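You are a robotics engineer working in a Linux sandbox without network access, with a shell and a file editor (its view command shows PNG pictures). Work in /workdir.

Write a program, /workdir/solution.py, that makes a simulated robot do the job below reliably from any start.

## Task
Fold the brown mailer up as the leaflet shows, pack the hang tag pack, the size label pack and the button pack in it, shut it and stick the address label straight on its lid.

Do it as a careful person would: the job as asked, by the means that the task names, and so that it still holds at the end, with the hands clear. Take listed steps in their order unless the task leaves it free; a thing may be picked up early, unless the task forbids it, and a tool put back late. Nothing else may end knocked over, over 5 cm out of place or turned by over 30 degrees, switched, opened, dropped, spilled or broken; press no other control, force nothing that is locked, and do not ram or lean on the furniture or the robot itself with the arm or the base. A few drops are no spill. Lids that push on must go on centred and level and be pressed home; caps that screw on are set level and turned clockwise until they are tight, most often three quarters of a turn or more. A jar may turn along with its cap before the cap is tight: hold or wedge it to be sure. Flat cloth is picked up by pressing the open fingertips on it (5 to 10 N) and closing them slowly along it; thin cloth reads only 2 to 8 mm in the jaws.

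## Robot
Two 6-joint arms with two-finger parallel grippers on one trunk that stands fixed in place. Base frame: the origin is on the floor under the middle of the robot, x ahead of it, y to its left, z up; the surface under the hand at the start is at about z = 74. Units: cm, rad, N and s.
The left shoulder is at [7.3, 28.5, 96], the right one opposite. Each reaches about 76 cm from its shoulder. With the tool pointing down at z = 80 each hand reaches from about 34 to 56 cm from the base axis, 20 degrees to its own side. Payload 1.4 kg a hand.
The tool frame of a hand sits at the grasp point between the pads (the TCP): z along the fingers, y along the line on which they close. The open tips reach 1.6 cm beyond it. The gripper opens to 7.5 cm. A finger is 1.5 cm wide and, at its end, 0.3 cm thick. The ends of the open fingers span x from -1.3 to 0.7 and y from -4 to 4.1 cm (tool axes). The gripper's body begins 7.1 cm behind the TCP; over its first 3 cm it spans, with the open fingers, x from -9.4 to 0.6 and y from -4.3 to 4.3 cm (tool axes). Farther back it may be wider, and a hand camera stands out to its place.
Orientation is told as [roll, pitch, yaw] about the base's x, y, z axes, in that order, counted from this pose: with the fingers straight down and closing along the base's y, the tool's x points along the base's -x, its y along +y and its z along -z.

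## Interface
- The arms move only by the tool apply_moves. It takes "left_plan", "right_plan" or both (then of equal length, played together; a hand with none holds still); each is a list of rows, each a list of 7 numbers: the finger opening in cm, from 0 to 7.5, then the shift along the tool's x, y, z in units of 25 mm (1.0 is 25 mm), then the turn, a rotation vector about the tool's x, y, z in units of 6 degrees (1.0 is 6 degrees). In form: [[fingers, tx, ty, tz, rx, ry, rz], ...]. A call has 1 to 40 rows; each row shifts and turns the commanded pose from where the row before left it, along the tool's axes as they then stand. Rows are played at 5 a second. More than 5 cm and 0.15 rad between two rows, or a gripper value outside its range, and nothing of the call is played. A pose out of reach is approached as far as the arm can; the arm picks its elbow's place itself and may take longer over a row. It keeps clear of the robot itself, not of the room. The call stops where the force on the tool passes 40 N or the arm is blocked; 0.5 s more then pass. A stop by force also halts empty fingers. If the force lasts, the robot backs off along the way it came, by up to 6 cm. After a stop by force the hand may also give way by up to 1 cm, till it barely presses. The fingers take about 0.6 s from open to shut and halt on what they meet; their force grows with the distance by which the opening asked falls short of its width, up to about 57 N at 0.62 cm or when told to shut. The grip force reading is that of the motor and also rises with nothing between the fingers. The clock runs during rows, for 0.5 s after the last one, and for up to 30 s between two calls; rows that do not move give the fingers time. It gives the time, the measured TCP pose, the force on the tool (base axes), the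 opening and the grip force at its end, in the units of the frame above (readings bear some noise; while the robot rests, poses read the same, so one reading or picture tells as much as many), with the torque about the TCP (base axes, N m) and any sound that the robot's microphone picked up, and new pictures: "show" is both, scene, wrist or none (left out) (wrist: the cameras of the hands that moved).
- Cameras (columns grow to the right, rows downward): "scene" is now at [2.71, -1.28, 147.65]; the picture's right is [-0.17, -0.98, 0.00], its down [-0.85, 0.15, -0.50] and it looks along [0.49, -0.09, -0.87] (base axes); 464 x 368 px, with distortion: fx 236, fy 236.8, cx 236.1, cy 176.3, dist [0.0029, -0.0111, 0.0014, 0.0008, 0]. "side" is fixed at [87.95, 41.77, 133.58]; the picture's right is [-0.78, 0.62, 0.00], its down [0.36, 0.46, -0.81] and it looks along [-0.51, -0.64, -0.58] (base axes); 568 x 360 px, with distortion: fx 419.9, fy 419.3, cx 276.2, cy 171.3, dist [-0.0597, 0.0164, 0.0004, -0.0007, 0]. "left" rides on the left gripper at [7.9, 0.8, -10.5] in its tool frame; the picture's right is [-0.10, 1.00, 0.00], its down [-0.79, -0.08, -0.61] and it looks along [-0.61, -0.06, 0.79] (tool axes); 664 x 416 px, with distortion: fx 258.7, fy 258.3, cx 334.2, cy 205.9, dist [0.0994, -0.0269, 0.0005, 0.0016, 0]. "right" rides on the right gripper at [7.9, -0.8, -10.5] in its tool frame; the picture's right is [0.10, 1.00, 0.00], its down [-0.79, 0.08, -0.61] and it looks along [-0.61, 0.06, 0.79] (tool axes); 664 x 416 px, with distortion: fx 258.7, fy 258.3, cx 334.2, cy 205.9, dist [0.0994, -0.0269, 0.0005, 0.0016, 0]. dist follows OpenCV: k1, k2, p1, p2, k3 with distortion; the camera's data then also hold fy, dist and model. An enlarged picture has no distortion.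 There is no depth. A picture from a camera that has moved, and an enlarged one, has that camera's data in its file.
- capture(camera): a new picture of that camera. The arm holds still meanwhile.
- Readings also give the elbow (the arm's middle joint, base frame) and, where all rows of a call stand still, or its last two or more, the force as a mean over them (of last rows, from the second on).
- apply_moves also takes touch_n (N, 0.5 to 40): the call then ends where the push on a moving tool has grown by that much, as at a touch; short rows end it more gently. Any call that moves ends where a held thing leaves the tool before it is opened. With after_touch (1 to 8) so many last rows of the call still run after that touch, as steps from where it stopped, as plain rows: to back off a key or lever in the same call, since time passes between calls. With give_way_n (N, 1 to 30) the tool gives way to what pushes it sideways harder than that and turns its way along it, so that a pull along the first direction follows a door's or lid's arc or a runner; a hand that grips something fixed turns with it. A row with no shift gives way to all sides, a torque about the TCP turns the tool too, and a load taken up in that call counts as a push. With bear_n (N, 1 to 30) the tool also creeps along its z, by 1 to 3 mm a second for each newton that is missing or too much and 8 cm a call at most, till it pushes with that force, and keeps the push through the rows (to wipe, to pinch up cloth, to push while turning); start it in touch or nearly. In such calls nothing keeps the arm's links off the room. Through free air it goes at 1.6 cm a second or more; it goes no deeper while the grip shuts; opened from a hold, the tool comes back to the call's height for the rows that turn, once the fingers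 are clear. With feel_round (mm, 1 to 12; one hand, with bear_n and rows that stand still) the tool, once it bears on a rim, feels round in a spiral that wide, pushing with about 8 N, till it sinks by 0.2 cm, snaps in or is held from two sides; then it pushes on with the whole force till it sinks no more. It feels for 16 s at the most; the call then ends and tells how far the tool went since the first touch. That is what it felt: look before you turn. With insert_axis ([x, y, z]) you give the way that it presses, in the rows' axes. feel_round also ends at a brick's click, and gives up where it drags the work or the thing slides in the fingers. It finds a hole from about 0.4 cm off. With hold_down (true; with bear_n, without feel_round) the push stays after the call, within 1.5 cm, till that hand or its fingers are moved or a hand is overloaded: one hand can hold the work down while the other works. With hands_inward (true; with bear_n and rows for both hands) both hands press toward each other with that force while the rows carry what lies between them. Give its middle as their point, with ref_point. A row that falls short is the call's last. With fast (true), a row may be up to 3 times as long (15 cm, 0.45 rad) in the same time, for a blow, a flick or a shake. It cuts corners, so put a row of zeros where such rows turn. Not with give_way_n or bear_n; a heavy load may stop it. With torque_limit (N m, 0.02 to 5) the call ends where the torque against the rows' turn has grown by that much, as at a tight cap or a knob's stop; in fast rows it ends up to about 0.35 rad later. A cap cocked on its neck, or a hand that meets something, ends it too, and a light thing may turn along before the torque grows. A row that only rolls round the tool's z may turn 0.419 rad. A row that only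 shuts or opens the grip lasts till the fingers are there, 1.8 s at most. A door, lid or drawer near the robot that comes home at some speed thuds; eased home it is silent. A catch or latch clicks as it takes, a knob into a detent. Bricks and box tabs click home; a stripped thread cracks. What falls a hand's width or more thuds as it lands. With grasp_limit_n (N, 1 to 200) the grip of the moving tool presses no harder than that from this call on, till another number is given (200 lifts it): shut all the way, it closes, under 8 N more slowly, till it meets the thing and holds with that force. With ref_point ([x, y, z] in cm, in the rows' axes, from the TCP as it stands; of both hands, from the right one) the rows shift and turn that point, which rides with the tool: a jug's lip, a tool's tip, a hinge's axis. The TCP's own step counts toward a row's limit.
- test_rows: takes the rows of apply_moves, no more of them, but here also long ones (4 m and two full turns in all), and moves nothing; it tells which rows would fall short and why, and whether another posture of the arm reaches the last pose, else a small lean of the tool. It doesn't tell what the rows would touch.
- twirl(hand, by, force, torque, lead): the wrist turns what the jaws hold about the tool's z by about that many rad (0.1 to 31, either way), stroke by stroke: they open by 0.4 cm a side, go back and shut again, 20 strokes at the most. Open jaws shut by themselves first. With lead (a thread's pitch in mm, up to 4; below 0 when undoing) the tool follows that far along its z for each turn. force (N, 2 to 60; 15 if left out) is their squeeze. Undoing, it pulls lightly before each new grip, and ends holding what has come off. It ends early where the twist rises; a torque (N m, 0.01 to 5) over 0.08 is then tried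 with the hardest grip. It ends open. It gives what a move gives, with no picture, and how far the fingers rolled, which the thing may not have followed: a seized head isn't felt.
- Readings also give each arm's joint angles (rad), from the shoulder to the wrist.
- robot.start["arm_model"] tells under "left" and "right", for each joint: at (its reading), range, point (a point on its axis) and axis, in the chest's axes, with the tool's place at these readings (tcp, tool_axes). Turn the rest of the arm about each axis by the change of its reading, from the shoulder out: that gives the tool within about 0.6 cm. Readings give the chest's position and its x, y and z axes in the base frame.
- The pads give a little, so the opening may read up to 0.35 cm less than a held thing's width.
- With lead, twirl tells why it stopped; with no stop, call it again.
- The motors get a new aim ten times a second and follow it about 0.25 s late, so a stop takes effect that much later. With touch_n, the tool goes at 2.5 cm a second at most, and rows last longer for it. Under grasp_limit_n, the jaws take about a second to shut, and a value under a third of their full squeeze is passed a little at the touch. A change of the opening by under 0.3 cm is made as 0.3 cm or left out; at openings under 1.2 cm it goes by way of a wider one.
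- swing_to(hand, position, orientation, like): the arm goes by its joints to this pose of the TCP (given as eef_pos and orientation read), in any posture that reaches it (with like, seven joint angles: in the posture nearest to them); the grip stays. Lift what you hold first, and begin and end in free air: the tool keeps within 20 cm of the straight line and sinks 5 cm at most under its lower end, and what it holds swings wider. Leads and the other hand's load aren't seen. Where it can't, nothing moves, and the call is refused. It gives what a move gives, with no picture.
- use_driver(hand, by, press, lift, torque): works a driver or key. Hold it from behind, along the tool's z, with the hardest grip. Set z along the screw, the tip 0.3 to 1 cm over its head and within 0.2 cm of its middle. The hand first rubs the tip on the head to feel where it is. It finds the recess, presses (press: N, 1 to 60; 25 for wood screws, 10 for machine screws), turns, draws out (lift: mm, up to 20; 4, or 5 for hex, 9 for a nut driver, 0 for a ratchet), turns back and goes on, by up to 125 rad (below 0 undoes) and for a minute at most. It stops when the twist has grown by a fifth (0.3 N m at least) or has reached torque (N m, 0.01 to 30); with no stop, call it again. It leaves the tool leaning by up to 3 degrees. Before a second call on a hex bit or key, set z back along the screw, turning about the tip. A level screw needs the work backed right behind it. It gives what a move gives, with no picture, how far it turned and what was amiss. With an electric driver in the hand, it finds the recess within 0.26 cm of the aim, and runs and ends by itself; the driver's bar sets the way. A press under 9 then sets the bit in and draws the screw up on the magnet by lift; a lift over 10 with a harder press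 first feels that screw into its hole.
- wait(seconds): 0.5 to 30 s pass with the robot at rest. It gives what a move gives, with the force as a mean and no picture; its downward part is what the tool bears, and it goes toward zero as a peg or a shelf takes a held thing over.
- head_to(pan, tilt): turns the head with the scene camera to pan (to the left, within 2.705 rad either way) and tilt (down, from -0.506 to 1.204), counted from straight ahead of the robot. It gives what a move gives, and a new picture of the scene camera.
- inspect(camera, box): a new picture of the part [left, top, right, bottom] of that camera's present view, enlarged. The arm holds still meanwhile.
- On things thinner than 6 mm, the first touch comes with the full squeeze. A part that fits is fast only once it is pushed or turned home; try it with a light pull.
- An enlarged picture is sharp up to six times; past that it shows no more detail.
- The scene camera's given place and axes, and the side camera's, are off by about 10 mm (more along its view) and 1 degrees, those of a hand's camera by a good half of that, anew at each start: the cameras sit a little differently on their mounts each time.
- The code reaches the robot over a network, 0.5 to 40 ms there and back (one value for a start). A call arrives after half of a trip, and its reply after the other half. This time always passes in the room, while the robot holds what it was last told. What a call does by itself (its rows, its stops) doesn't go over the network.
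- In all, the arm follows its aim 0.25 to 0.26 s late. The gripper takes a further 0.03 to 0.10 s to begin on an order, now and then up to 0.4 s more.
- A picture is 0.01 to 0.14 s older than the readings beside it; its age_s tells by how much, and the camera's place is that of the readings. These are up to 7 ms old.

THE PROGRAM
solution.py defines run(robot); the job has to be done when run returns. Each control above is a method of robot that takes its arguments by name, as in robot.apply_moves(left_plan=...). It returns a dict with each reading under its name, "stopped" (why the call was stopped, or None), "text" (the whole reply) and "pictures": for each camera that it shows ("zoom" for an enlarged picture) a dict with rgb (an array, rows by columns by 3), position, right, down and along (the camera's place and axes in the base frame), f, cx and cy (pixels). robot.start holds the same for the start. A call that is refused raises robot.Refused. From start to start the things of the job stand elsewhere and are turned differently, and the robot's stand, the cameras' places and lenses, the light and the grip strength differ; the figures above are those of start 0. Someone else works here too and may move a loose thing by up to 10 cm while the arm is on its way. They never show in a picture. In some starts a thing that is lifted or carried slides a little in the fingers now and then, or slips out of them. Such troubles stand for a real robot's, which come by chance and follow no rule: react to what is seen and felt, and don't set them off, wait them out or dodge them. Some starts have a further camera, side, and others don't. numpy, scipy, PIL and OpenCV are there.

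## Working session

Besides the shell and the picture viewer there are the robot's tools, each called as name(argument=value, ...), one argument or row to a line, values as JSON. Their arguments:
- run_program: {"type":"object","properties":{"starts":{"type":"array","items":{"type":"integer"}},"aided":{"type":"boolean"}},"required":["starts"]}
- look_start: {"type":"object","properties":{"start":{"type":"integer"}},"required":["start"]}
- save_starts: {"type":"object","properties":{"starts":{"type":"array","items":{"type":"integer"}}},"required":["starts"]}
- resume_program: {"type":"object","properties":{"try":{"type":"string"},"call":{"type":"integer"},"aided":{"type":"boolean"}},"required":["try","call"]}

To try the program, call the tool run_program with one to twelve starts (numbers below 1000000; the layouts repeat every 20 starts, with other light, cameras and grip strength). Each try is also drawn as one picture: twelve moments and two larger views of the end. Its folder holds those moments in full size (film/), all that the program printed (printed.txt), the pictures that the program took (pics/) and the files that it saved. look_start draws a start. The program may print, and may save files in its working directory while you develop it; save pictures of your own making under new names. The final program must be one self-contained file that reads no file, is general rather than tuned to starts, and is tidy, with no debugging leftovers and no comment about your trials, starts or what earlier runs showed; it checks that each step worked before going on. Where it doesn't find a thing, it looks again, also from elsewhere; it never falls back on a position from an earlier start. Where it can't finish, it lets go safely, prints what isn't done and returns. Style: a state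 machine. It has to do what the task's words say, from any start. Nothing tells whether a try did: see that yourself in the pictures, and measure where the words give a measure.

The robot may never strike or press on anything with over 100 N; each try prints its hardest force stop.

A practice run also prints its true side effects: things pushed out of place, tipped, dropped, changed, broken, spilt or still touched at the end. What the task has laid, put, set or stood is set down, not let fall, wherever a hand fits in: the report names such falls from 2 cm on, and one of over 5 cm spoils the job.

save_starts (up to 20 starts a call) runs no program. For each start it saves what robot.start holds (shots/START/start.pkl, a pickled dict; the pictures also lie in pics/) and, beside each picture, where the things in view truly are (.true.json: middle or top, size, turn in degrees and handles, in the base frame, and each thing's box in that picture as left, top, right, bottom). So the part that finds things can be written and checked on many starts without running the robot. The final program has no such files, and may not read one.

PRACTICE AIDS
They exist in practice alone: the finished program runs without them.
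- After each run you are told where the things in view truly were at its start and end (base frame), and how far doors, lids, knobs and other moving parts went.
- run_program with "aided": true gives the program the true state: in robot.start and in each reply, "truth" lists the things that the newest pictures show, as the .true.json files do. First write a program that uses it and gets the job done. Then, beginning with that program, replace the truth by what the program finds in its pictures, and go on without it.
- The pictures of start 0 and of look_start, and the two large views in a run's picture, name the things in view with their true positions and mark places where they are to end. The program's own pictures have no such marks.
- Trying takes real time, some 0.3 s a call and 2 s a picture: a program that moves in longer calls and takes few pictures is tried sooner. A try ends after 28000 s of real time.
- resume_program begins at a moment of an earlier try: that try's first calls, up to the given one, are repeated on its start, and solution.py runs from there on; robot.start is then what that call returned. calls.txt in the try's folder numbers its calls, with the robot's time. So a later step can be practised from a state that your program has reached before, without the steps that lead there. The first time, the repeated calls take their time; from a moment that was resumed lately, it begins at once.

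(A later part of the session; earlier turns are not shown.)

run_program(
  starts=[100,102,109,111,113,114,117,107],
  aided=true,
)

```text
start 100: the program ran to its end; ended at 994 s after 572 calls; force stops 0; side effects: none; picture: runs/104_start100/film.png
truly, at the start (base frame, cm): brown mailer middle [36.6, -10.0, 74.1], turned -100.0 degrees; hang tag pack middle [48.3, -44.8, 74.8], turned -17.0 degrees; brown mailer inside top [37.0, -10.1, 74.3], turned -100.0 degrees; size label pack middle [51.9, -33.3, 74.8], turned 96.0 degrees; button pack middle [41.6, -34.4, 74.8], turned -129.0 degrees; address label middle [55.2, 16.0, 81.5], turned -66.0 degrees; brown mailer left front ear middle [30.0, 2.4, 74.1], turned to -0.0 degrees (shut 90.0, open 0.0); brown mailer front wall middle [28.0, -8.4, 74.1], turned to 0.0 degrees (shut 90.0, open 0.0); brown mailer left outer wall middle [38.8, 1.8, 74.1], turned to -0.0 degrees (shut 90.0, open 0.0); brown mailer left wall top middle [39.4, 5.2, 74.1], turned to 0.0 degrees (shut 90.0, open 0.0); brown mailer left inner wall middle [40.0, 8.6, 74.1], turned to 0.0 degrees (shut 90.0, open 0.0); brown mailer right wall top middle [33.8, -25.2, 74.1], turned to 0.0 degrees (shut 90.0, open 0.0); brown mailer right inner wall middle [33.2, -28.6, 74.1], turned to 0.0 degrees (shut 90.0, open 0.0); brown mailer right outer wall middle [34.4, -21.8, 74.1], turned to -0.0 degrees (shut 90.0, open 0.0); brown mailer right front ear middle [26.1, -19.3, 74.1], turned to -0.0 degrees (shut 90.0, open 0.0); brown mailer left back ear middle [47.1, -0.7, 74.1], turned to 0.0 degrees (shut 90.0, open 0.0)
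truly, at the end (base frame, cm): brown mailer middle [41.7, -5.4, 77.7], turned -95.0 degrees; hang tag pack middle [48.3, -44.8, 74.8], turned -17.0 degrees; brown mailer inside top [42.1, -5.5, 77.6], turned -95.0 degrees; size label pack middle [51.9, -33.3, 74.8], turned 96.0 degrees; button pack middle [41.6, -34.4, 74.8], turned -129.0 degrees; address label middle [55.2, 16.0, 81.5], turned -66.0 degrees; brown mailer right front ear middle [40.0, -14.1, 83.0], turned to 83.8 degrees (shut 90.0, open 0.0); brown mailer left front ear middle [41.6, 3.4, 83.0], turned to 83.3 degrees (shut 90.0, open 0.0); brown mailer right wall top middle [43.8, -18.6, 81.8], turned to 26.4 degrees (shut 90.0, open 0.0); brown mailer right inner wall middle [45.3, -16.1, 83.3], turned to 71.1 degrees (shut 90.0, open 0.0); brown mailer left inner wall middle [47.8, 8.9, 83.6], turned to 32.9 degrees (shut 90.0, open 0.0); brown mailer right outer wall middle [42.3, -16.4, 79.6], turned to 50.9 degrees (shut 90.0, open 0.0); brown mailer left wall top middle [45.7, 8.1, 81.1], turned to 2.2 degrees (shut 90.0, open 0.0); brown mailer left outer wall middle [44.0, 5.6, 79.3], turned to 40.9 degrees (shut 90.0, open 0.0); brown mailer front wall middle [38.6, -5.2, 84.1], turned to 74.9 degrees (shut 90.0, open 0.0); brown mailer right back ear middle [48.3, -14.7, 76.7], turned to 86.5 degrees (shut 90.0, open 0.0)
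truly, parts that move: brown mailer left front ear turns from 90 (shut) to 0 (open) degrees: -0 at the start, -21.7 to 93 on the way, 83.3 at the end; brown mailer front wall turns from 90 (shut) to 0 (open) degrees: 0 at the start, 0 to 144.5 on the way, 74.9 at the end; brown mailer left outer wall turns from 90 (shut) to 0 (open) degrees: -0 at the start, -0.3 to 91 on the way, 40.9 at the end; brown mailer left wall top turns from 90 (shut) to 0 (open) degrees: 0 at the start, -0.2 to 14.5 on the way, 2.2 at the end; brown mailer left inner wall turns from 90 (shut) to 0 (open) degrees: 0 at the start, -0.5 to 75.6 on the way, 32.9 at the end; brown mailer right wall top turns from 90 (shut) to 0 (open) degrees: 0 at the start, -0.4 to 52 on the way, 26.4 at the end; brown mailer right inner wall turns from 90 (shut) to 0 (open) degrees: 0 at the start, 0 to 125 on the way, 71.1 at the end; brown mailer right outer wall turns from 90 (shut) to 0 (open) degrees: -0 at the start, -0.1 to 90.5 on the way, 50.9 at the end

start 102: the program ran to its end; ended at 1109 s after 622 calls; force stops 0; side effects: none; picture: runs/104_start102/film.png
truly, at the start (base frame, cm): brown mailer middle [25.5, -2.3, 74.1], turned -96.0 degrees; hang tag pack middle [39.0, -32.9, 74.8], turned 47.0 degrees; brown mailer inside top [25.9, -2.3, 74.3], turned -96.0 degrees; size label pack middle [52.4, -30.7, 74.8], turned -74.0 degrees; button pack middle [24.0, -33.9, 74.8], turned -62.0 degrees; address label middle [46.4, 27.2, 81.5], turned -109.0 degrees; brown mailer left outer wall middle [26.8, 9.6, 74.1], turned to -0.0 degrees (shut 90.0, open 0.0); brown mailer back wall middle [34.3, -3.2, 74.1], turned to -0.0 degrees (shut 90.0, open 0.0);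 brown mailer right inner wall middle [23.6, -21.1, 74.1], turned to 0.0 degrees (shut 90.0, open 0.0); brown mailer right back ear middle [33.0, -14.1, 74.1], turned to 0.0 degrees (shut 90.0, open 0.0); brown mailer left back ear middle [35.3, 7.7, 74.1], turned to 0.0 degrees (shut 90.0, open 0.0); brown mailer right wall top middle [23.9, -17.7, 74.1], turned to 0.0 degrees (shut 90.0, open 0.0); brown mailer left wall top middle [27.2, 13.1, 74.1], turned to 0.0 degrees (shut 90.0, open 0.0); brown mailer front wall middle [16.8, -1.4, 74.1], turned to 0.0 degrees (shut 90.0, open 0.0); brown mailer right outer wall middle [24.3, -14.2, 74.1], turned to -0.0 degrees (shut 90.0, open 0.0); brown mailer left front ear middle [18.1, 9.5, 74.1], turned to -0.0 degrees (shut 90.0, open 0.0)
truly, at the end (base frame, cm): brown mailer middle [39.4, -5.3, 76.7], turned -94.0 degrees; hang tag pack middle [33.9, -35.0, 74.8], turned -1.0 degrees; brown mailer inside top [39.8, -5.3, 76.7], turned -94.0 degrees; size label pack middle [52.4, -30.7, 74.8], turned -74.0 degrees; button pack middle [24.0, -33.9, 74.8], turned -62.0 degrees; address label middle [46.4, 27.2, 81.5], turned -109.0 degrees; brown mailer right front ear middle [37.1, -13.9, 81.4], turned to 83.8 degrees (shut 90.0, open 0.0); brown mailer left inner wall middle [43.9, 9.3, 83.5], turned to 31.7 degrees (shut 90.0, open 0.0); brown mailer right wall top middle [41.0, -18.2, 81.4], turned to 39.0 degrees (shut 90.0, open 0.0); brown mailer right inner wall middle [41.8, -15.3, 82.7], turned to 69.1 degrees (shut 90.0, open 0.0); brown mailer left front ear middle [38.3, 3.6, 81.4], turned to 83.2 degrees (shut 90.0, open 0.0); brown mailer left wall top middle [42.4, 8.4, 80.7], turned to 1.2 degrees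 (shut 90.0, open 0.0); brown mailer right outer wall middle [39.8, -16.1, 78.9], turned to 51.0 degrees (shut 90.0, open 0.0); brown mailer left outer wall middle [41.1, 5.8, 78.6], turned to 41.8 degrees (shut 90.0, open 0.0); brown mailer front wall middle [35.4, -5.0, 82.3], turned to 81.0 degrees (shut 90.0, open 0.0); brown mailer right back ear middle [46.1, -14.4, 77.3], turned to 86.3 degrees (shut 90.0, open 0.0)
truly, parts that move: brown mailer left outer wall turns from 90 (shut) to 0 (open) degrees: -0 at the start, -0.2 to 91.2 on the way, 41.8 at the end; brown mailer back wall turns from 90 (shut) to 0 (open) degrees: -0 at the start, -0.1 to 88.4 on the way, 41.7 at the end; brown mailer right inner wall turns from 90 (shut) to 0 (open) degrees: 0 at the start, -0.4 to 126 on the way, 69.1 at the end; brown mailer right back ear turns from 90 (shut) to 0 (open) degrees: 0 at the start, 0 to 161.9 on the way, 86.3 at the end; brown mailer left back ear turns from 90 (shut) to 0 (open) degrees: 0 at the start, 0 to 165.2 on the way, 85.1 at the end; brown mailer right wall top turns from 90 (shut) to 0 (open) degrees: 0 at the start, -0.4 to 72.6 on the way, 39 at the end; brown mailer left wall top turns from 90 (shut) to 0 (open) degrees: 0 at the start, -0.3 to 13.6 on the way, 1.2 at the end; brown mailer front wall turns from 90 (shut) to 0 (open) degrees: 0 at the start, 0 to 146.9 on the way, 81 at the end

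start 109: the program ran to its end; ended at 421 s after 300 calls; force stops 0; side effects: none; picture: runs/104_start109/film.png
truly, at the start (base frame, cm): brown mailer middle [39.2, 0.7, 74.1], turned -84.0 degrees; hang tag pack middle [48.7, -31.8, 74.8], turned 155.0 degrees; brown mailer inside top [39.6, 0.7, 74.3], turned -84.0 degrees; size label pack middle [55.3, -17.5, 74.8], turned -117.0 degrees; button pack middle [30.2, -20.9, 74.8], turned -93.0 degrees; address label middle [50.1, 25.4, 81.5], turned -56.0 degrees; brown mailer left front ear middle [29.4, 10.7, 74.1], turned to -0.0 degrees (shut 90.0, open 0.0); brown mailer left outer wall middle [37.9, 12.6, 74.1], turned to -0.0 degrees (shut 90.0, open 0.0); brown mailer right inner wall middle [41.2, -18.1, 74.1], turned to 0.0 degrees (shut 90.0, open 0.0); brown mailer right wall top middle [40.8, -14.7, 74.1], turned to 0.0 degrees (shut 90.0, open 0.0); brown mailer right front ear middle [31.7, -11.2, 74.1], turned to -0.0 degrees (shut 90.0, open 0.0); brown mailer left wall top middle [37.5, 16.1, 74.1], turned to 0.0 degrees (shut 90.0, open 0.0); brown mailer right outer wall middle [40.4, -11.2, 74.1], turned to -0.0 degrees (shut 90.0, open 0.0); brown mailer front wall middle [30.4, -0.2, 74.1], turned to 0.0 degrees (shut 90.0, open 0.0); brown mailer left inner wall middle [37.1, 19.5, 74.1], turned to 0.0 degrees (shut 90.0, open 0.0); brown mailer left back ear middle [46.6, 12.5, 74.1], turned to 0.0 degrees (shut 90.0, open 0.0)
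truly, at the end (base frame, cm): brown mailer middle [36.4, -0.9, 74.2], turned -87.0 degrees; hang tag pack middle [48.7, -31.8, 74.8], turned 155.0 degrees; brown mailer inside top [36.8, -0.8, 74.3], turned -87.0 degrees; size label pack middle [28.6, -33.4, 74.8], turned -1.0 degrees; button pack middle [51.3, -23.9, 74.8], turned 1.0 degrees; address label middle [50.1, 25.4, 81.5], turned -56.0 degrees; brown mailer right inner wall middle [37.4, -19.3, 75.7], turned to 29.8 degrees (shut 90.0, open 0.0); brown mailer left inner wall middle [35.3, 18.0, 74.2], turned to -0.0 degrees (shut 90.0, open 0.0); brown mailer left wall top middle [35.5, 14.6, 74.2], turned to 1.0 degrees (shut 90.0, open 0.0); brown mailer left front ear middle [27.1, 9.7, 74.2], turned to 0.0 degrees (shut 90.0, open 0.0); brown mailer left outer wall middle [35.7, 11.1, 74.2], turned to -0.0 degrees (shut 90.0, open 0.0); brown mailer right wall top middle [37.2, -16.3, 74.2], turned to -0.3 degrees (shut 90.0, open 0.0); brown mailer right front ear middle [28.3, -12.3, 74.2], turned to 0.2 degrees (shut 90.0, open 0.0); brown mailer right outer wall middle [37.0, -12.8, 74.2], turned to 0.0 degrees (shut 90.0, open 0.0); brown mailer left back ear middle [44.4, 10.6, 74.2], turned to 0.1 degrees (shut 90.0, open 0.0); brown mailer front wall middle [27.6, -1.3, 74.2], turned to 0.1 degrees (shut 90.0, open 0.0)
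truly, parts that move: brown mailer left front ear turns from 90 (shut) to 0 (open) degrees: -0 at the start, -0 to -0 on the way, 0 at the end; brown mailer left outer wall turns from 90 (shut) to 0 (open) degrees: -0 at the start, -0.1 to -0 on the way, -0 at the end; brown mailer right inner wall turns from 90 (shut) to 0 (open) degrees: 0 at the start, -0.6 to 65.4 on the way, 29.8 at the end; brown mailer right wall top turns from 90 (shut) to 0 (open) degrees: 0 at the start, -0.4 to 4.2 on the way, -0.3 at the end; brown mailer right front ear turns from 90 (shut) to 0 (open) degrees: -0 at the start, -0 to 0.3 on the way, 0.2 at the end; brown mailer left wall top turns from 90 (shut) to 0 (open) degrees: 0 at the start, 0 to 1.4 on the way, 1 at the end; brown mailer right outer wall turns from 90 (shut) to 0 (open) degrees: -0 at the start, -0.1 to -0 on the way, 0 at the end; brown mailer front wall turns from 90 (shut) to 0 (open) degrees: 0 at the start, 0 to 0.1 on the way, 0.1 at the end

start 111: the program ran to its end; ended at 1140 s after 669 calls; force stops 1, the hardest at 40 N; side effects: none; picture: runs/104_start111/film.png
truly, at the start (base frame, cm): brown mailer middle [51.0, -2.3, 74.1], turned 30.0 degrees; hang tag pack middle [46.2, -30.6, 74.8], turned -24.0 degrees; brown mailer inside top [50.8, -2.0, 74.3], turned 30.0 degrees; size label pack middle [64.8, -24.6, 74.8], turned -66.0 degrees; button pack middle [31.5, -25.2, 74.8], turned 102.0 degrees; address label middle [58.3, 26.5, 81.5], turned -90.0 degrees; brown mailer left lid wing middle [33.5, 7.7, 74.1], turned to 0.0 degrees (shut 90.0, open 0.0); brown mailer lid middle [42.2, 12.7, 74.1], turned to -0.0 degrees (shut 90.0, open 0.0); brown mailer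 left back ear middle [37.1, -0.4, 74.1], turned to 0.0 degrees (shut 90.0, open 0.0); brown mailer tuck flap middle [38.0, 19.9, 74.1], turned to -0.0 degrees (shut 90.0, open 0.0); brown mailer back wall middle [46.5, 5.3, 74.1], turned to -0.0 degrees (shut 90.0, open 0.0); brown mailer left outer wall middle [40.6, -8.4, 74.1], turned to -0.0 degrees (shut 90.0, open 0.0); brown mailer left wall top middle [37.6, -10.1, 74.1], turned to 0.0 degrees (shut 90.0, open 0.0); brown mailer right lid wing middle [50.8, 17.9, 74.1], turned to 0.0 degrees (shut 90.0, open 0.0); brown mailer left inner wall middle [34.7, -11.9, 74.1], turned to 0.0 degrees (shut 90.0, open 0.0); brown mailer right back ear middle [56.1, 10.7, 74.1], turned to 0.0 degrees (shut 90.0, open 0.0)
truly, at the end (base frame, cm): brown mailer middle [38.6, -4.4, 77.8], turned -97.0 degrees; hang tag pack middle [52.6, -34.3, 74.8], turned 0.0 degrees; brown mailer inside top [39.0, -4.4, 77.6], turned -97.0 degrees; size label pack middle [64.8, -24.6, 74.8], turned -66.0 degrees; button pack middle [29.6, -34.4, 74.8], turned 180.0 degrees; address label middle [58.3, 26.5, 81.5], turned -90.0 degrees; brown mailer right front ear middle [36.8, -13.0, 83.1], turned to 83.3 degrees (shut 90.0, open 0.0); brown mailer right wall top middle [40.4, -17.6, 81.8], turned to 23.9 degrees (shut 90.0, open 0.0); brown mailer left front ear middle [38.8, 4.4, 83.1], turned to 83.0 degrees (shut 90.0, open 0.0); brown mailer right inner wall middle [42.0, -15.3, 83.3], turned to 71.5 degrees (shut 90.0, open 0.0); brown mailer right outer wall middle [38.9, -15.3, 79.7], turned to 50.6 degrees (shut 90.0, open 0.0); brown mailer left inner wall middle [45.2, 9.8, 83.7], turned to 26.6 degrees (shut 90.0,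 open 0.0); brown mailer left wall top middle [43.1, 9.0, 81.2], turned to 5.7 degrees (shut 90.0, open 0.0); brown mailer left outer wall middle [41.3, 6.6, 79.4], turned to 41.6 degrees (shut 90.0, open 0.0); brown mailer front wall middle [35.6, -4.0, 84.2], turned to 74.8 degrees (shut 90.0, open 0.0); brown mailer right back ear middle [44.9, -13.9, 76.6], turned to 85.3 degrees (shut 90.0, open 0.0)
truly, parts that move: brown mailer left lid wing turns from 90 (shut) to 0 (open) degrees: 0 at the start, 0 to 0.6 on the way, 0.5 at the end; brown mailer lid turns from 90 (shut) to 0 (open) degrees: -0 at the start, -0.2 to 0.1 on the way, -0.2 at the end; brown mailer left back ear turns from 90 (shut) to 0 (open) degrees: 0 at the start, 0 to 163.9 on the way, 83.2 at the end; brown mailer tuck flap turns from 90 (shut) to 0 (open) degrees: -0 at the start, -0 to 0.3 on the way, 0.3 at the end; brown mailer back wall turns from 90 (shut) to 0 (open) degrees: -0 at the start, -0.1 to 86.6 on the way, 40 at the end; brown mailer left outer wall turns from 90 (shut) to 0 (open) degrees: -0 at the start, -0.9 to 91.3 on the way, 41.6 at the end; brown mailer left wall top turns from 90 (shut) to 0 (open) degrees: 0 at the start, 0 to 10.8 on the way, 5.7 at the end; brown mailer right lid wing turns from 90 (shut) to 0 (open) degrees: 0 at the start, 0 to 0.4 on the way, 0.4 at the end

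start 113: the program ran to its end; ended at 1309 s after 892 calls; force stops 0; side effects: none; picture: runs/104_start113/film.png
truly, at the start (base frame, cm): brown mailer middle [26.7, 4.0, 74.1], turned -95.0 degrees; hang tag pack middle [29.6, -31.1, 74.8], turned 45.0 degrees; brown mailer inside top [27.1, 4.0, 74.3], turned -95.0 degrees; size label pack middle [52.3, -17.0, 74.8], turned 117.0 degrees; button pack middle [38.4, -19.0, 74.8], turned 73.0 degrees; address label middle [50.3, 24.2, 81.5], turned -60.0 degrees; brown mailer right inner wall middle [24.9, -14.8, 74.1], turned to 0.0 degrees (shut 90.0, open 0.0); brown mailer right wall top middle [25.2, -11.4, 74.1], turned to 0.0 degrees (shut 90.0, open 0.0); brown mailer right back ear middle [34.3, -7.8, 74.1], turned to 0.0 degrees (shut 90.0, open 0.0); brown mailer right outer wall middle [25.6, -8.0, 74.1], turned to -0.0 degrees (shut 90.0, open 0.0); brown mailer right lid wing middle [43.2, -7.6, 74.1], turned to 0.0 degrees (shut 90.0, open 0.0); brown mailer left outer wall middle [27.8, 15.9, 74.1], turned to -0.0 degrees (shut 90.0, open 0.0); brown mailer front wall middle [18.0, 4.8, 74.1], turned to 0.0 degrees (shut 90.0, open 0.0); brown mailer left front ear middle [19.1, 15.7, 74.1], turned to -0.0 degrees (shut 90.0, open 0.0); brown mailer back wall middle [35.5, 3.2, 74.1], turned to -0.0 degrees (shut 90.0, open 0.0); brown mailer left wall top middle [28.1, 19.4, 74.1], turned to 0.0 degrees (shut 90.0, open 0.0)
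truly, at the end (base frame, cm): brown mailer middle [42.6, -4.7, 74.1], turned -90.0 degrees; hang tag pack middle [43.1, -4.6, 75.1], turned 89.0 degrees; brown mailer inside top [43.0, -4.7, 74.3], turned -90.0 degrees; size label pack middle [43.2, -4.9, 76.8], turned -91.0 degrees; button pack middle [43.4, -4.7, 78.5], turned 88.0 degrees; address label middle [50.3, 24.2, 81.5], turned -60.0 degrees; brown mailer tuck flap middle [36.5, -4.7, 86.3], turned to 45.4 degrees (shut 90.0, open 0.0); brown mailer right lid wing middle [42.3, -12.4, 81.7], turned to 90.1 degrees (shut 90.0, open 0.0); brown mailer right wall top middle [42.6, -13.2, 80.5], turned to 82.2 degrees (shut 90.0, open 0.0); brown mailer left lid wing middle [42.3, 3.0, 81.7], turned to 90.6 degrees (shut 90.0, open 0.0); brown mailer left wall top middle [42.6, 3.8, 80.5], turned to 87.2 degrees (shut 90.0, open 0.0); brown mailer right front ear middle [39.5, -13.2, 77.1], turned to 89.5 degrees (shut 90.0, open 0.0); brown mailer left front ear middle [39.5, 3.8, 77.1], turned to 89.5 degrees (shut 90.0, open 0.0); brown mailer right outer wall middle [42.6, -13.6, 77.3], turned to 89.6 degrees (shut 90.0, open 0.0); brown mailer right inner wall middle [42.6, -12.9, 77.4], turned to 97.0 degrees (shut 90.0, open 0.0); brown mailer left outer wall middle [42.6, 4.1, 77.3], turned to 89.6 degrees (shut 90.0, open 0.0)
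truly, parts that move: brown mailer right inner wall turns from 90 (shut) to 0 (open) degrees: 0 at the start, 0 to 125.7 on the way, 97 at the end; brown mailer right wall top turns from 90 (shut) to 0 (open) degrees: 0 at the start, -0.4 to 84.8 on the way, 82.2 at the end; brown mailer right back ear turns from 90 (shut) to 0 (open) degrees: 0 at the start, 0 to 163.1 on the way, 89.5 at the end; brown mailer right outer wall turns from 90 (shut) to 0 (open) degrees: -0 at the start, -0.1 to 90.4 on the way, 89.6 at the end; brown mailer right lid wing turns from 90 (shut) to 0 (open) degrees: 0 at the start, -0.4 to 172 on the way, 90.1 at the end; brown mailer left outer wall turns from 90 (shut) to 0 (open) degrees: -0 at the start, -0.1 to 91 on the way, 89.6 at the end; brown mailer front wall turns from 90 (shut) to 0 (open) degrees: 0 at the start, 0 to 145.1 on the way, 90.8 at the end; brown mailer left front ear turns from 90 (shut) to 0 (open) degrees: -0 at the start, -23.1 to 93 on the way, 89.5 at the end

start 114: the program ran to its end; ended at 972 s after 562 calls; force stops 1, the hardest at 40 N; side effects: none; picture: runs/104_start114/film.png
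truly, at the start (base frame, cm): brown mailer middle [41.5, -3.3, 74.1], turned -79.0 degrees; hang tag pack middle [57.6, -28.7, 74.8], turned -165.0 degrees; brown mailer inside top [41.9, -3.2, 74.3], turned -79.0 degrees; size label pack middle [74.4, -24.7, 74.8], turned 171.0 degrees; button pack middle [37.8, -33.5, 74.8], turned 111.0 degrees; address label middle [54.2, 25.5, 81.5], turned -53.0 degrees; brown mailer left front ear middle [30.9, 5.8, 74.1], turned to -0.0 degrees (shut 90.0, open 0.0); brown mailer left outer wall middle [39.2, 8.4, 74.1], turned to -0.0 degrees (shut 90.0, open 0.0); brown mailer left wall top middle [38.5, 11.9, 74.1], turned to 0.0 degrees (shut 90.0, open 0.0); brown mailer left inner wall middle [37.8, 15.2, 74.1], turned to 0.0 degrees (shut 90.0, open 0.0); brown mailer right inner wall middle [45.3, -21.9, 74.1], turned to 0.0 degrees (shut 90.0, open 0.0); brown mailer front wall middle [33.0, -5.0, 74.1], turned to 0.0 degrees (shut 90.0, open 0.0); brown mailer right front ear middle [35.2, -15.8, 74.1], turned to -0.0 degrees (shut 90.0, open 0.0); brown mailer right wall top middle [44.6, -18.5, 74.1], turned to 0.0 degrees (shut 90.0, open 0.0); brown mailer left back ear middle [47.9, 9.2, 74.1], turned to 0.0 degrees (shut 90.0, open 0.0); brown mailer right outer wall middle [43.9, -15.1, 74.1], turned to -0.0 degrees (shut 90.0, open 0.0)
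truly, at the end (base frame, cm): brown mailer middle [40.5, -4.7, 77.8], turned -95.0 degrees; hang tag pack middle [57.6, -28.7, 74.8], turned -165.0 degrees; size label pack middle [74.4, -24.7, 74.8], turned 171.0 degrees; button pack middle [37.8, -33.5, 74.8], turned 111.0 degrees; address label middle [54.2, 25.5, 81.5], turned -53.0 degrees; brown mailer right front ear middle [39.0, -13.4, 83.2], turned to 83.6 degrees (shut 90.0, open 0.0); brown mailer right wall top middle [42.8, -17.8, 81.8], turned to 28.7 degrees (shut 90.0, open 0.0); brown mailer left front ear middle [40.5, 4.1, 83.2], turned to 82.8 degrees (shut 90.0, open 0.0); brown mailer right inner wall middle [44.2, -15.2, 83.1], turned to 72.4 degrees (shut 90.0, open 0.0); brown mailer right outer wall middle [41.2, -15.6, 79.7], turned to 50.7 degrees (shut 90.0, open 0.0); brown mailer left inner wall middle [46.8, 9.5, 83.7], turned to 30.8 degrees (shut 90.0, open 0.0); brown mailer left wall top middle [44.6, 8.8, 81.2], turned to 5.8 degrees (shut 90.0, open 0.0); brown mailer left outer wall middle [42.8, 6.4, 79.4], turned to 41.6 degrees (shut 90.0, open 0.0); brown mailer front wall middle [37.6, -4.4, 84.4], turned to 74.6 degrees (shut 90.0, open 0.0); brown mailer right back ear middle [47.0, -13.9, 76.7], turned to 86.3 degrees (shut 90.0, open 0.0); brown mailer left back ear middle [48.5, 3.4, 76.6], turned to 83.4 degrees (shut 90.0, open 0.0)
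truly, parts that move: brown mailer left front ear turns from 90 (shut) to 0 (open) degrees: -0 at the start, -24.4 to 93.7 on the way, 82.8 at the end; brown mailer left outer wall turns from 90 (shut) to 0 (open) degrees: -0 at the start, -1.4 to 91.1 on the way, 41.6 at the end; brown mailer left wall top turns from 90 (shut) to 0 (open) degrees: 0 at the start, 0 to 11.1 on the way, 5.8 at the end; brown mailer left inner wall turns from 90 (shut) to 0 (open) degrees: 0 at the start, -1 to 68.6 on the way, 30.8 at the end; brown mailer right inner wall turns from 90 (shut) to 0 (open) degrees: 0 at the start, 0 to 126.7 on the way, 72.4 at the end; brown mailer front wall turns from 90 (shut) to 0 (open) degrees: 0 at the start, 0 to 145.6 on the way, 74.6 at the end; brown mailer right front ear turns from 90 (shut) to 0 (open) degrees: -0 at the start, -24.4 to 101.9 on the way, 83.6 at the end; brown mailer right wall top turns from 90 (shut) to 0 (open) degrees: 0 at the start, -0.4 to 57.9 on the way, 28.7 at the end

start 117: the program ran to its end; ended at 1416 s after 976 calls; force stops 1, the hardest at 40 N; side effects: none; picture: runs/104_start117/film.png
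truly, at the start (base frame, cm): brown mailer middle [25.3, 1.1, 74.1], turned -89.0 degrees; hang tag pack middle [59.2, -18.5, 74.8], turned -172.0 degrees; brown mailer inside top [25.7, 1.1, 74.3], turned -89.0 degrees; size label pack middle [46.0, -37.0, 74.8], turned 10.0 degrees; button pack middle [42.9, -21.6, 74.8], turned 34.0 degrees; address label middle [49.9, 25.8, 81.5], turned -75.0 degrees; brown mailer left outer wall middle [25.1, 13.1, 74.1], turned to -0.0 degrees (shut 90.0, open 0.0); brown mailer left back ear middle [33.8, 12.3, 74.1], turned to 0.0 degrees (shut 90.0, open 0.0); brown mailer back wall middle [34.2, 1.3, 74.1], turned to -0.0 degrees (shut 90.0, open 0.0); brown mailer left wall top middle [25.0, 16.6, 74.1], turned to 0.0 degrees (shut 90.0, open 0.0); brown mailer left front ear middle [16.4, 11.9, 74.1], turned to -0.0 degrees (shut 90.0, open 0.0); brown mailer front wall middle [16.6, 0.9, 74.1], turned to -0.0 degrees (shut 90.0, open 0.0); brown mailer left inner wall middle [24.9, 20.0, 74.1], turned to 0.0 degrees (shut 90.0, open 0.0); brown mailer right inner wall middle [25.8, -17.8, 74.1], turned to 0.0 degrees (shut 90.0, open 0.0); brown mailer right wall top middle [25.7, -14.4, 74.1], turned to 0.0 degrees (shut 90.0, open 0.0); brown mailer right back ear middle [34.3, -9.7, 74.1], turned to 0.0 degrees (shut 90.0, open 0.0)
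truly, at the end (base frame, cm): brown mailer middle [41.7, -5.8, 74.1], turned -88.0 degrees; hang tag pack middle [42.4, -5.7, 75.1], turned -89.0 degrees; brown mailer inside top [42.1, -5.8, 74.3], turned -88.0 degrees; size label pack middle [42.4, -5.8, 76.8], turned 91.0 degrees; button pack middle [42.4, -5.6, 78.5], turned 91.0 degrees; address label middle [29.3, 0.2, 74.0], turned -29.0 degrees; brown mailer right wall top middle [41.9, -14.3, 80.5], turned to 80.9 degrees (shut 90.0, open 0.0); brown mailer right front ear middle [38.7, -14.4, 77.2], turned to 89.5 degrees (shut 90.0, open 0.0); yellow t-shirt middle [31.0, 52.3, 76.6], its own corners (two of the hem, then the upper outer ends) [[36.6, 56.8, 76.0], [36.3, 53.6, 74.5], [30.7, 55.1, 74.5], [36.4, 41.9, 74.5]], the middle of its top edge [27.6, 50.7, 74.8], 23% lying open; brown mailer right outer wall middle [41.9, -14.7, 77.3], turned to 89.6 degrees (shut 90.0, open 0.0); brown mailer right inner wall middle [41.9, -14.0, 77.5], turned to 98.3 degrees (shut 90.0, open 0.0); brown mailer right lid wing middle [42.0, -13.4, 77.9], turned to 94.0 degrees (shut 90.0, open 0.0); brown mailer right back ear middle [45.0, -14.2, 77.1], turned to 89.5 degrees (shut 90.0, open 0.0); brown mailer front wall middle [36.0, -6.0, 77.3], turned to 89.2 degrees (shut 90.0, open 0.0); brown mailer tuck flap middle [36.3, -6.0, 77.2], turned to 88.4 degrees (shut 90.0, open 0.0); brown mailer lid middle [41.7, -5.8, 80.2], turned to 91.2 degrees (shut 90.0, open 0.0)
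truly, parts that move: brown mailer left outer wall turns from 90 (shut) to 0 (open) degrees: -0 at the start, -0.4 to 90.4 on the way, 89.6 at the end; brown mailer left back ear turns from 90 (shut) to 0 (open) degrees: 0 at the start, -0.2 to 164 on the way, 89.5 at the end; brown mailer back wall turns from 90 (shut) to 0 (open) degrees: -0 at the start, -0.1 to 91.2 on the way, 91.1 at the end; brown mailer left wall top turns from 90 (shut) to 0 (open) degrees: 0 at the start, 0 to 89 on the way, 85 at the end; brown mailer left front ear turns from 90 (shut) to 0 (open) degrees: -0 at the start, -27.2 to 90.3 on the way, 89.5 at the end; brown mailer front wall turns from 90 (shut) to 0 (open) degrees: -0 at the start, -0 to 146.5 on the way, 89.2 at the end; brown mailer left inner wall turns from 90 (shut) to 0 (open) degrees: 0 at the start, -0.4 to 137.4 on the way, 94.3 at the end; brown mailer right inner wall turns from 90 (shut) to 0 (open) degrees: 0 at the start, 0 to 123.4 on the way, 98.3 at the end

start 107: the program ran to its end; ended at 1133 s after 717 calls; force stops 0; side effects: none; picture: runs/104_start107/film.png
truly, at the start (base frame, cm): brown mailer middle [44.1, 2.3, 74.1], turned -88.0 degrees; hang tag pack middle [51.4, -30.1, 74.8], turned -30.0 degrees; brown mailer inside top [44.5, 2.3, 74.3], turned -88.0 degrees; size label pack middle [59.5, -17.2, 74.8], turned -83.0 degrees; button pack middle [31.9, -20.0, 74.8], turned 162.0 degrees; address label middle [60.1, 31.5, 81.5], turned -116.0 degrees; brown mailer left front ear middle [35.1, 13.0, 74.1], turned to -0.0 degrees (shut 90.0, open 0.0); brown mailer front wall middle [35.3, 2.0, 74.1], turned to 0.0 degrees (shut 90.0, open 0.0); brown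 mailer left outer wall middle [43.7, 14.2, 74.1], turned to -0.0 degrees (shut 90.0, open 0.0); brown mailer right front ear middle [35.7, -9.0, 74.1], turned to -0.0 degrees (shut 90.0, open 0.0); brown mailer left wall top middle [43.6, 17.7, 74.1], turned to 0.0 degrees (shut 90.0, open 0.0); brown mailer left inner wall middle [43.5, 21.2, 74.1], turned to 0.0 degrees (shut 90.0, open 0.0); brown mailer right inner wall middle [44.6, -16.7, 74.1], turned to 0.0 degrees (shut 90.0, open 0.0); brown mailer right wall top middle [44.5, -13.2, 74.1], turned to 0.0 degrees (shut 90.0, open 0.0); brown mailer right outer wall middle [44.4, -9.7, 74.1], turned to -0.0 degrees (shut 90.0, open 0.0); brown mailer left back ear middle [52.4, 13.5, 74.1], turned to 0.0 degrees (shut 90.0, open 0.0)
truly, at the end (base frame, cm): brown mailer middle [41.8, -5.2, 78.1], turned -93.0 degrees; hang tag pack middle [51.4, -30.1, 74.8], turned -30.0 degrees; size label pack middle [29.3, -34.5, 74.8], turned 9.0 degrees; button pack middle [38.6, -34.3, 74.8], turned 1.0 degrees; address label middle [60.1, 31.5, 81.5], turned -116.0 degrees; brown mailer right front ear middle [41.0, -13.9, 83.1], turned to 83.7 degrees (shut 90.0, open 0.0); brown mailer left front ear middle [42.0, 3.6, 83.1], turned to 83.5 degrees (shut 90.0, open 0.0); brown mailer right wall top middle [44.7, -18.1, 81.9], turned to 38.2 degrees (shut 90.0, open 0.0); brown mailer left inner wall middle [47.4, 10.3, 83.0], turned to 29.3 degrees (shut 90.0, open 0.0); brown mailer right inner wall middle [45.9, -15.3, 82.9], turned to 69.5 degrees (shut 90.0, open 0.0); brown mailer right outer wall middle [42.9, -16.1, 79.9], turned to 51.0 degrees (shut 90.0, open 0.0); brown mailer left wall top middle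 [45.2, 9.0, 80.8], turned to 4.5 degrees (shut 90.0, open 0.0); brown mailer left outer wall middle [43.6, 6.2, 79.4], turned to 34.0 degrees (shut 90.0, open 0.0); brown mailer front wall middle [39.5, -5.0, 84.6], turned to 80.1 degrees (shut 90.0, open 0.0); brown mailer right back ear middle [48.4, -14.2, 76.6], turned to 86.0 degrees (shut 90.0, open 0.0); brown mailer left back ear middle [49.3, 3.7, 76.5], turned to 72.7 degrees (shut 90.0, open 0.0)
truly, parts that move: brown mailer left front ear turns from 90 (shut) to 0 (open) degrees: -0 at the start, -26.7 to 93.4 on the way, 83.5 at the end; brown mailer front wall turns from 90 (shut) to 0 (open) degrees: 0 at the start, 0 to 146.4 on the way, 80.1 at the end; brown mailer left outer wall turns from 90 (shut) to 0 (open) degrees: -0 at the start, -0.9 to 91 on the way, 34 at the end; brown mailer right front ear turns from 90 (shut) to 0 (open) degrees: -0 at the start, -26.7 to 108.3 on the way, 83.7 at the end; brown mailer left wall top turns from 90 (shut) to 0 (open) degrees: 0 at the start, 0 to 9.4 on the way, 4.5 at the end; brown mailer left inner wall turns from 90 (shut) to 0 (open) degrees: 0 at the start, 0 to 65.5 on the way, 29.3 at the end; brown mailer right inner wall turns from 90 (shut) to 0 (open) degrees: 0 at the start, 0 to 124.9 on the way, 69.5 at the end; brown mailer right wall top turns from 90 (shut) to 0 (open) degrees: 0 at the start, -0.4 to 72 on the way, 38.2 at the end
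```

```bash
cd /workdir
python3 lg.py 104_start100 | cut -c1-200; python3 lg.py 104_start109 | cut -c1-200
```

```text
===== 104_start100
gauge (([ 36.6, -10. , 74. ]), ([35.74, -9.01, 74. ]), (0.4050186816469932)) bounds 23.0 -53.0 74.5 (24, 75, -56)
cal right 0.98 [ 0.8 1. -0.4 2.2 2. -2.9]
cal left 0.99 [-1.1 0.4 -0.4 -1.1 -1. -1.1]
 93 slide_blank =>  [36. -4.5] -2 front=-2
 109 crease_inner_wall right =>  [36. -4.5] -2 (ri=24) ri=22
 122 crease_inner_wall right =>  [36. -4.5] -2 (ri=37) tuck=2 rt=2 ri=40
 135 crease_inner_wall left =>  [36. -4.5] -2 (li=18) 
 148 crease_inner_wall left =>  [36. -4.5] -2 (li=19) 
 161 crease_inner_wall left =>  [36. -4.6] -2 (li=19) li=6
 174 crease_inner_wall left =>  [36. -4.9] -1 (li=24) li=25
 187 crease_inner_wall left =>  [35.9 -4.8] -2 (li=35) lt=3 li=36
 200 fold_back_ear right =>  [35.9 -4.8] -2 (rbe=14) rbe=6
 213 fold_back_ear right =>  [35.8 -4.4] -1 (rbe=17) rbe=26
 226 fold_back_ear right =>  [35.8 -4.5] -1 (rbe=83) rbe=67
 239 fold_back_ear right =>  [35.8 -4.6] -1 (rbe=91) rbe=82
 251 fold_back_ear right =>  [35.8 -4.7] -2 (rbe=91) rbe=86
 263 fold_back_ear left =>  [35.7 -4.9] -2 (lbe=21) lbe=23
 276 fold_back_ear left =>  [35.8 -4.9] -2 (lbe=34) lbe=43
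 289 fold_back_ear left =>  [35.8 -4.9] -2 (lbe=86) lbe=76
 301 fold_back_ear left =>  [35.8 -4.9] -2 (lbe=91) lbe=84
 313 raise_front =>  [35.7 -4.9] -2 (front=16) 
 326 raise_front =>  [35.8 -4.9] -2 (front=17) front=4
 339 raise_front =>  [36.2 -4.9] -1 (front=20) front=13
 352 raise_front =>  [36.7 -4.9] -1 (front=28) front=28
 365 raise_front =>  [36.5 -5. ] -1 (front=78) front=67
 378 set_front =>  [36.7 -5. ] -1 (front=84) front=80 lfe=-7 rfe=-7
 396 fold_front_ear right =>  [36.6 -5.1] -1 (rfe=86) rfe=84
 416 fold_front_ear left =>  [36.6 -5. ] -1 (lfe=86) front=78 lfe=84
 435 crease_outer_wall right =>  [36.7 -5.2] -0 (ro=42 ri=40) ro=43 ri=34
 455 crease_outer_wall left =>  [36.7 -5. ] -0 (lo=42 li=38) lo=43 li=33
 475 hold_back_up 491 roll_wall right
 STOP 496 stopped in row 7 (right hand): the held thing left the tool; the commanded pose is now the measured one
 STOP 500 stopped in row 4 (right hand): the held thing left the tool; the commanded pose is now the measured one
 STOP 501 stopped in row 5 (right hand): the arm was blocked; the commanded pose is now the measured one
PRINT While locking the side walls: stopped in row 5 (right hand): the arm was blocked; the commanded pose is now the measured one
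 501 recover
 STOP 502 stopped in row 1 (right hand): the held thing left the tool; the commanded pose is now the measured one
 =>  [39.5 -4.5] 0 TILT 39 (base=0 lid=0 tuck=1 lfe=84) front=75 back=86 lfe=83 lo=41 ro=51 rt=26 ri=71 0.33 0.33 WRONG rt=85/26 ri=95/71 ro=90/51 [40.8 -4.4] -5
PRINT While looking again: the mailer is not clearly seen
 =>  [39.5 -4.5] 0 TILT 39 (base=0 lid=0 tuck=1 lfe=84) lfe=83 0.35 0.35 WRONG rt=85/26 ri=95/71 ro=90/51 [40.8 -4.4] -5
PRINT While looking again: the mailer is not clearly seen
 =>  [39.5 -4.5] 0 TILT 39 (base=0 lid=0 tuck=1 lfe=84) lfe=83 0.33 0.33 WRONG rt=85/26 ri=95/71 ro=90/51 [40.8 -4.4] -5
PRINT While looking again: the mailer is not clearly seen
 =>  [39.5 -4.5] 0 TILT 39 (base=0 lid=0 tuck=1 lfe=84) lfe=83 0.33 0.33 WRONG rt=85/26 ri=95/71 ro=90/51 [40.8 -4.4] -5
PRINT While looking again: the mailer is not clearly seen
 =>  [39.5 -4.5] 0 TILT 39 (base=0 lid=0 tuck=1 lfe=84) lfe=83 0.33 0.33 WRONG rt=85/26 ri=95/71 ro=90/51 [40.8 -4.4] -5
PRINT While looking again: the mailer is not clearly seen
 =>  [39.5 -4.5] 0 TILT 39 (base=0 lid=0 tuck=1 lfe=84) lfe=83 0.33 0.33 WRONG rt=85/26 ri=95/71 ro=90/51 [40.8 -4.4] -5
PRINT While looking again: the mailer is not clearly seen
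 =>  [39.5 -4.5] 0 TILT 39 (base=0 lid=0 tuck=1 lfe=84) lfe=83 0.34 0.34 WRONG rt=85/26 ri=95/71 ro=90/51 [40.8 -4.4] -5
PRINT While looking again: the mailer is not clearly seen
 =>  [39.5 -4.5] 0 TILT 39 (base=0 lid=0 tuck=1 lfe=84) lfe=83 0.35 0.35 WRONG rt=85/26 ri=95/71 ro=90/51 [40.8 -4.4] -5
PRINT While looking again: the mailer is not clearly seen
 =>  [39.5 -4.5] 0 TILT 39 (base=0 lid=0 tuck=1 lfe=84) lfe=83 0.33 0.33 WRONG rt=85/26 ri=95/71 ro=90/51 [40.8 -4.4] -5
PRINT While looking again: the mailer is not clearly seen
 =>  [39.5 -4.5] 0 TILT 39 (base=0 lid=0 tuck=1 lfe=84) lfe=83 0.33 0.33 WRONG rt=85/26 ri=95/71 ro=90/51 [40.8 -4.4] -5
PRINT While looking again: the mailer is not clearly seen
 =>  [39.5 -4.5] 0 TILT 39 (base=0 lid=0 tuck=1 lfe=84) lfe=83 0.33 0.33 WRONG rt=85/26 ri=95/71 ro=90/51 [40.8 -4.4] -5
PRINT While looking again: the mailer is not clearly seen
 =>  [39.5 -4.5] 0 TILT 39 (base=0 lid=0 tuck=1 lfe=84) lfe=83 0.32 0.32 WRONG rt=85/26 ri=95/71 ro=90/51 [40.8 -4.4] -5
PRINT While looking again: the mailer is not clearly seen
 =>  [39.5 -4.5] 0 TILT 39 (base=0 lid=0 tuck=1 lfe=84) lfe=83 0.32 0.32 WRONG rt=85/26 ri=95/71 ro=90/51 [40.8 -4.4] -5
PRINT While looking again: the mailer is not clearly seen
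 =>  [39.5 -4.5] 0 TILT 39 (base=0 lid=0 tuck=1 lfe=84) lfe=83 0.32 0.32 WRONG rt=85/26 ri=95/71 ro=90/51 [40.8 -4.4] -5
PRINT While looking again: the mailer is not clearly seen
 =>  [39.5 -4.5] 0 TILT 39 (base=0 lid=0 tuck=1 lfe=84) lfe=83 0.33 0.33 WRONG rt=85/26 ri=95/71 ro=90/51 [40.8 -4.4] -5
PRINT While looking again: the mailer is not clearly seen
PRINT Gave up recovering. Not done: locking the side walls; packing the packs; folding the lid's wings; shutting the lid; sticking the label on; pressing the label down
label in box frame [11.58 22.5 7.5 ] 29.0 0
END SIDE_WALLS 572 993.9
===== 104_start109
gauge (([39.2, 0.7, 74. ]), ([38.94, -0.54, 74. ]), (-1.0105870642631203)) bounds 18.5 -45.5 71.5 (21, 74, -42)
cal right 1.00 [-1.4 1. -1.1 -4.1 -1. 0.5]
cal left 0.98 [ 1.4 0.6 -1.2 6.1 1.2 0.2]
 90 shift_pack size label pack 90 take_pack size label pack 79.81480876755833 0 109 shift_pack button pack 109 take_pack button pack 85.61285571702489 0 128 slide_blank =>  [36.5 -3.3] 2 
 144 crease_inner_wall right =>  [36.6 -3.3] 2 (ri=24) 
 157 crease_inner_wall right =>  [36.6 -3.2] 2 (ri=25) tuck=2
 170 crease_inner_wall right =>  [36.6 -3.2] 2 (ri=25) 
 183 crease_inner_wall right =>  [36.5 -3.2] 2 (ri=26) ri=10
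 196 crease_inner_wall right =>  [36.5 -2.8] 2 (ri=31) rbe=-2 ri=30
 209 crease_inner_wall left =>  [36.4 -2.6] 2 (li=24) 
 222 crease_inner_wall left =>  [36.5 -2.6] 2 (li=25) 
 235 crease_inner_wall left =>  [36.4 -2.5] 2 (li=25) 
 248 crease_inner_wall left =>  [36.3 -2.4] 2 (li=25) 
 261 crease_inner_wall left =>  [36.3 -2.2] 2 (li=25) 
 274 crease_inner_wall left =>  [36.2 -2.2] 2 (li=25) 
 287 crease_inner_wall left =>  [36.2 -2. ] 2 (li=25) 
PRINT Gave up creasing the left inner wall. Not done: creasing the inner walls; folding the back ears; raising the front wall; folding the front ears; creasing the outer walls; locking the side walls;
label in box frame [15.06 25.55 7.5 ] 31.0 0
END INNER_WALLS 300 421.0
```

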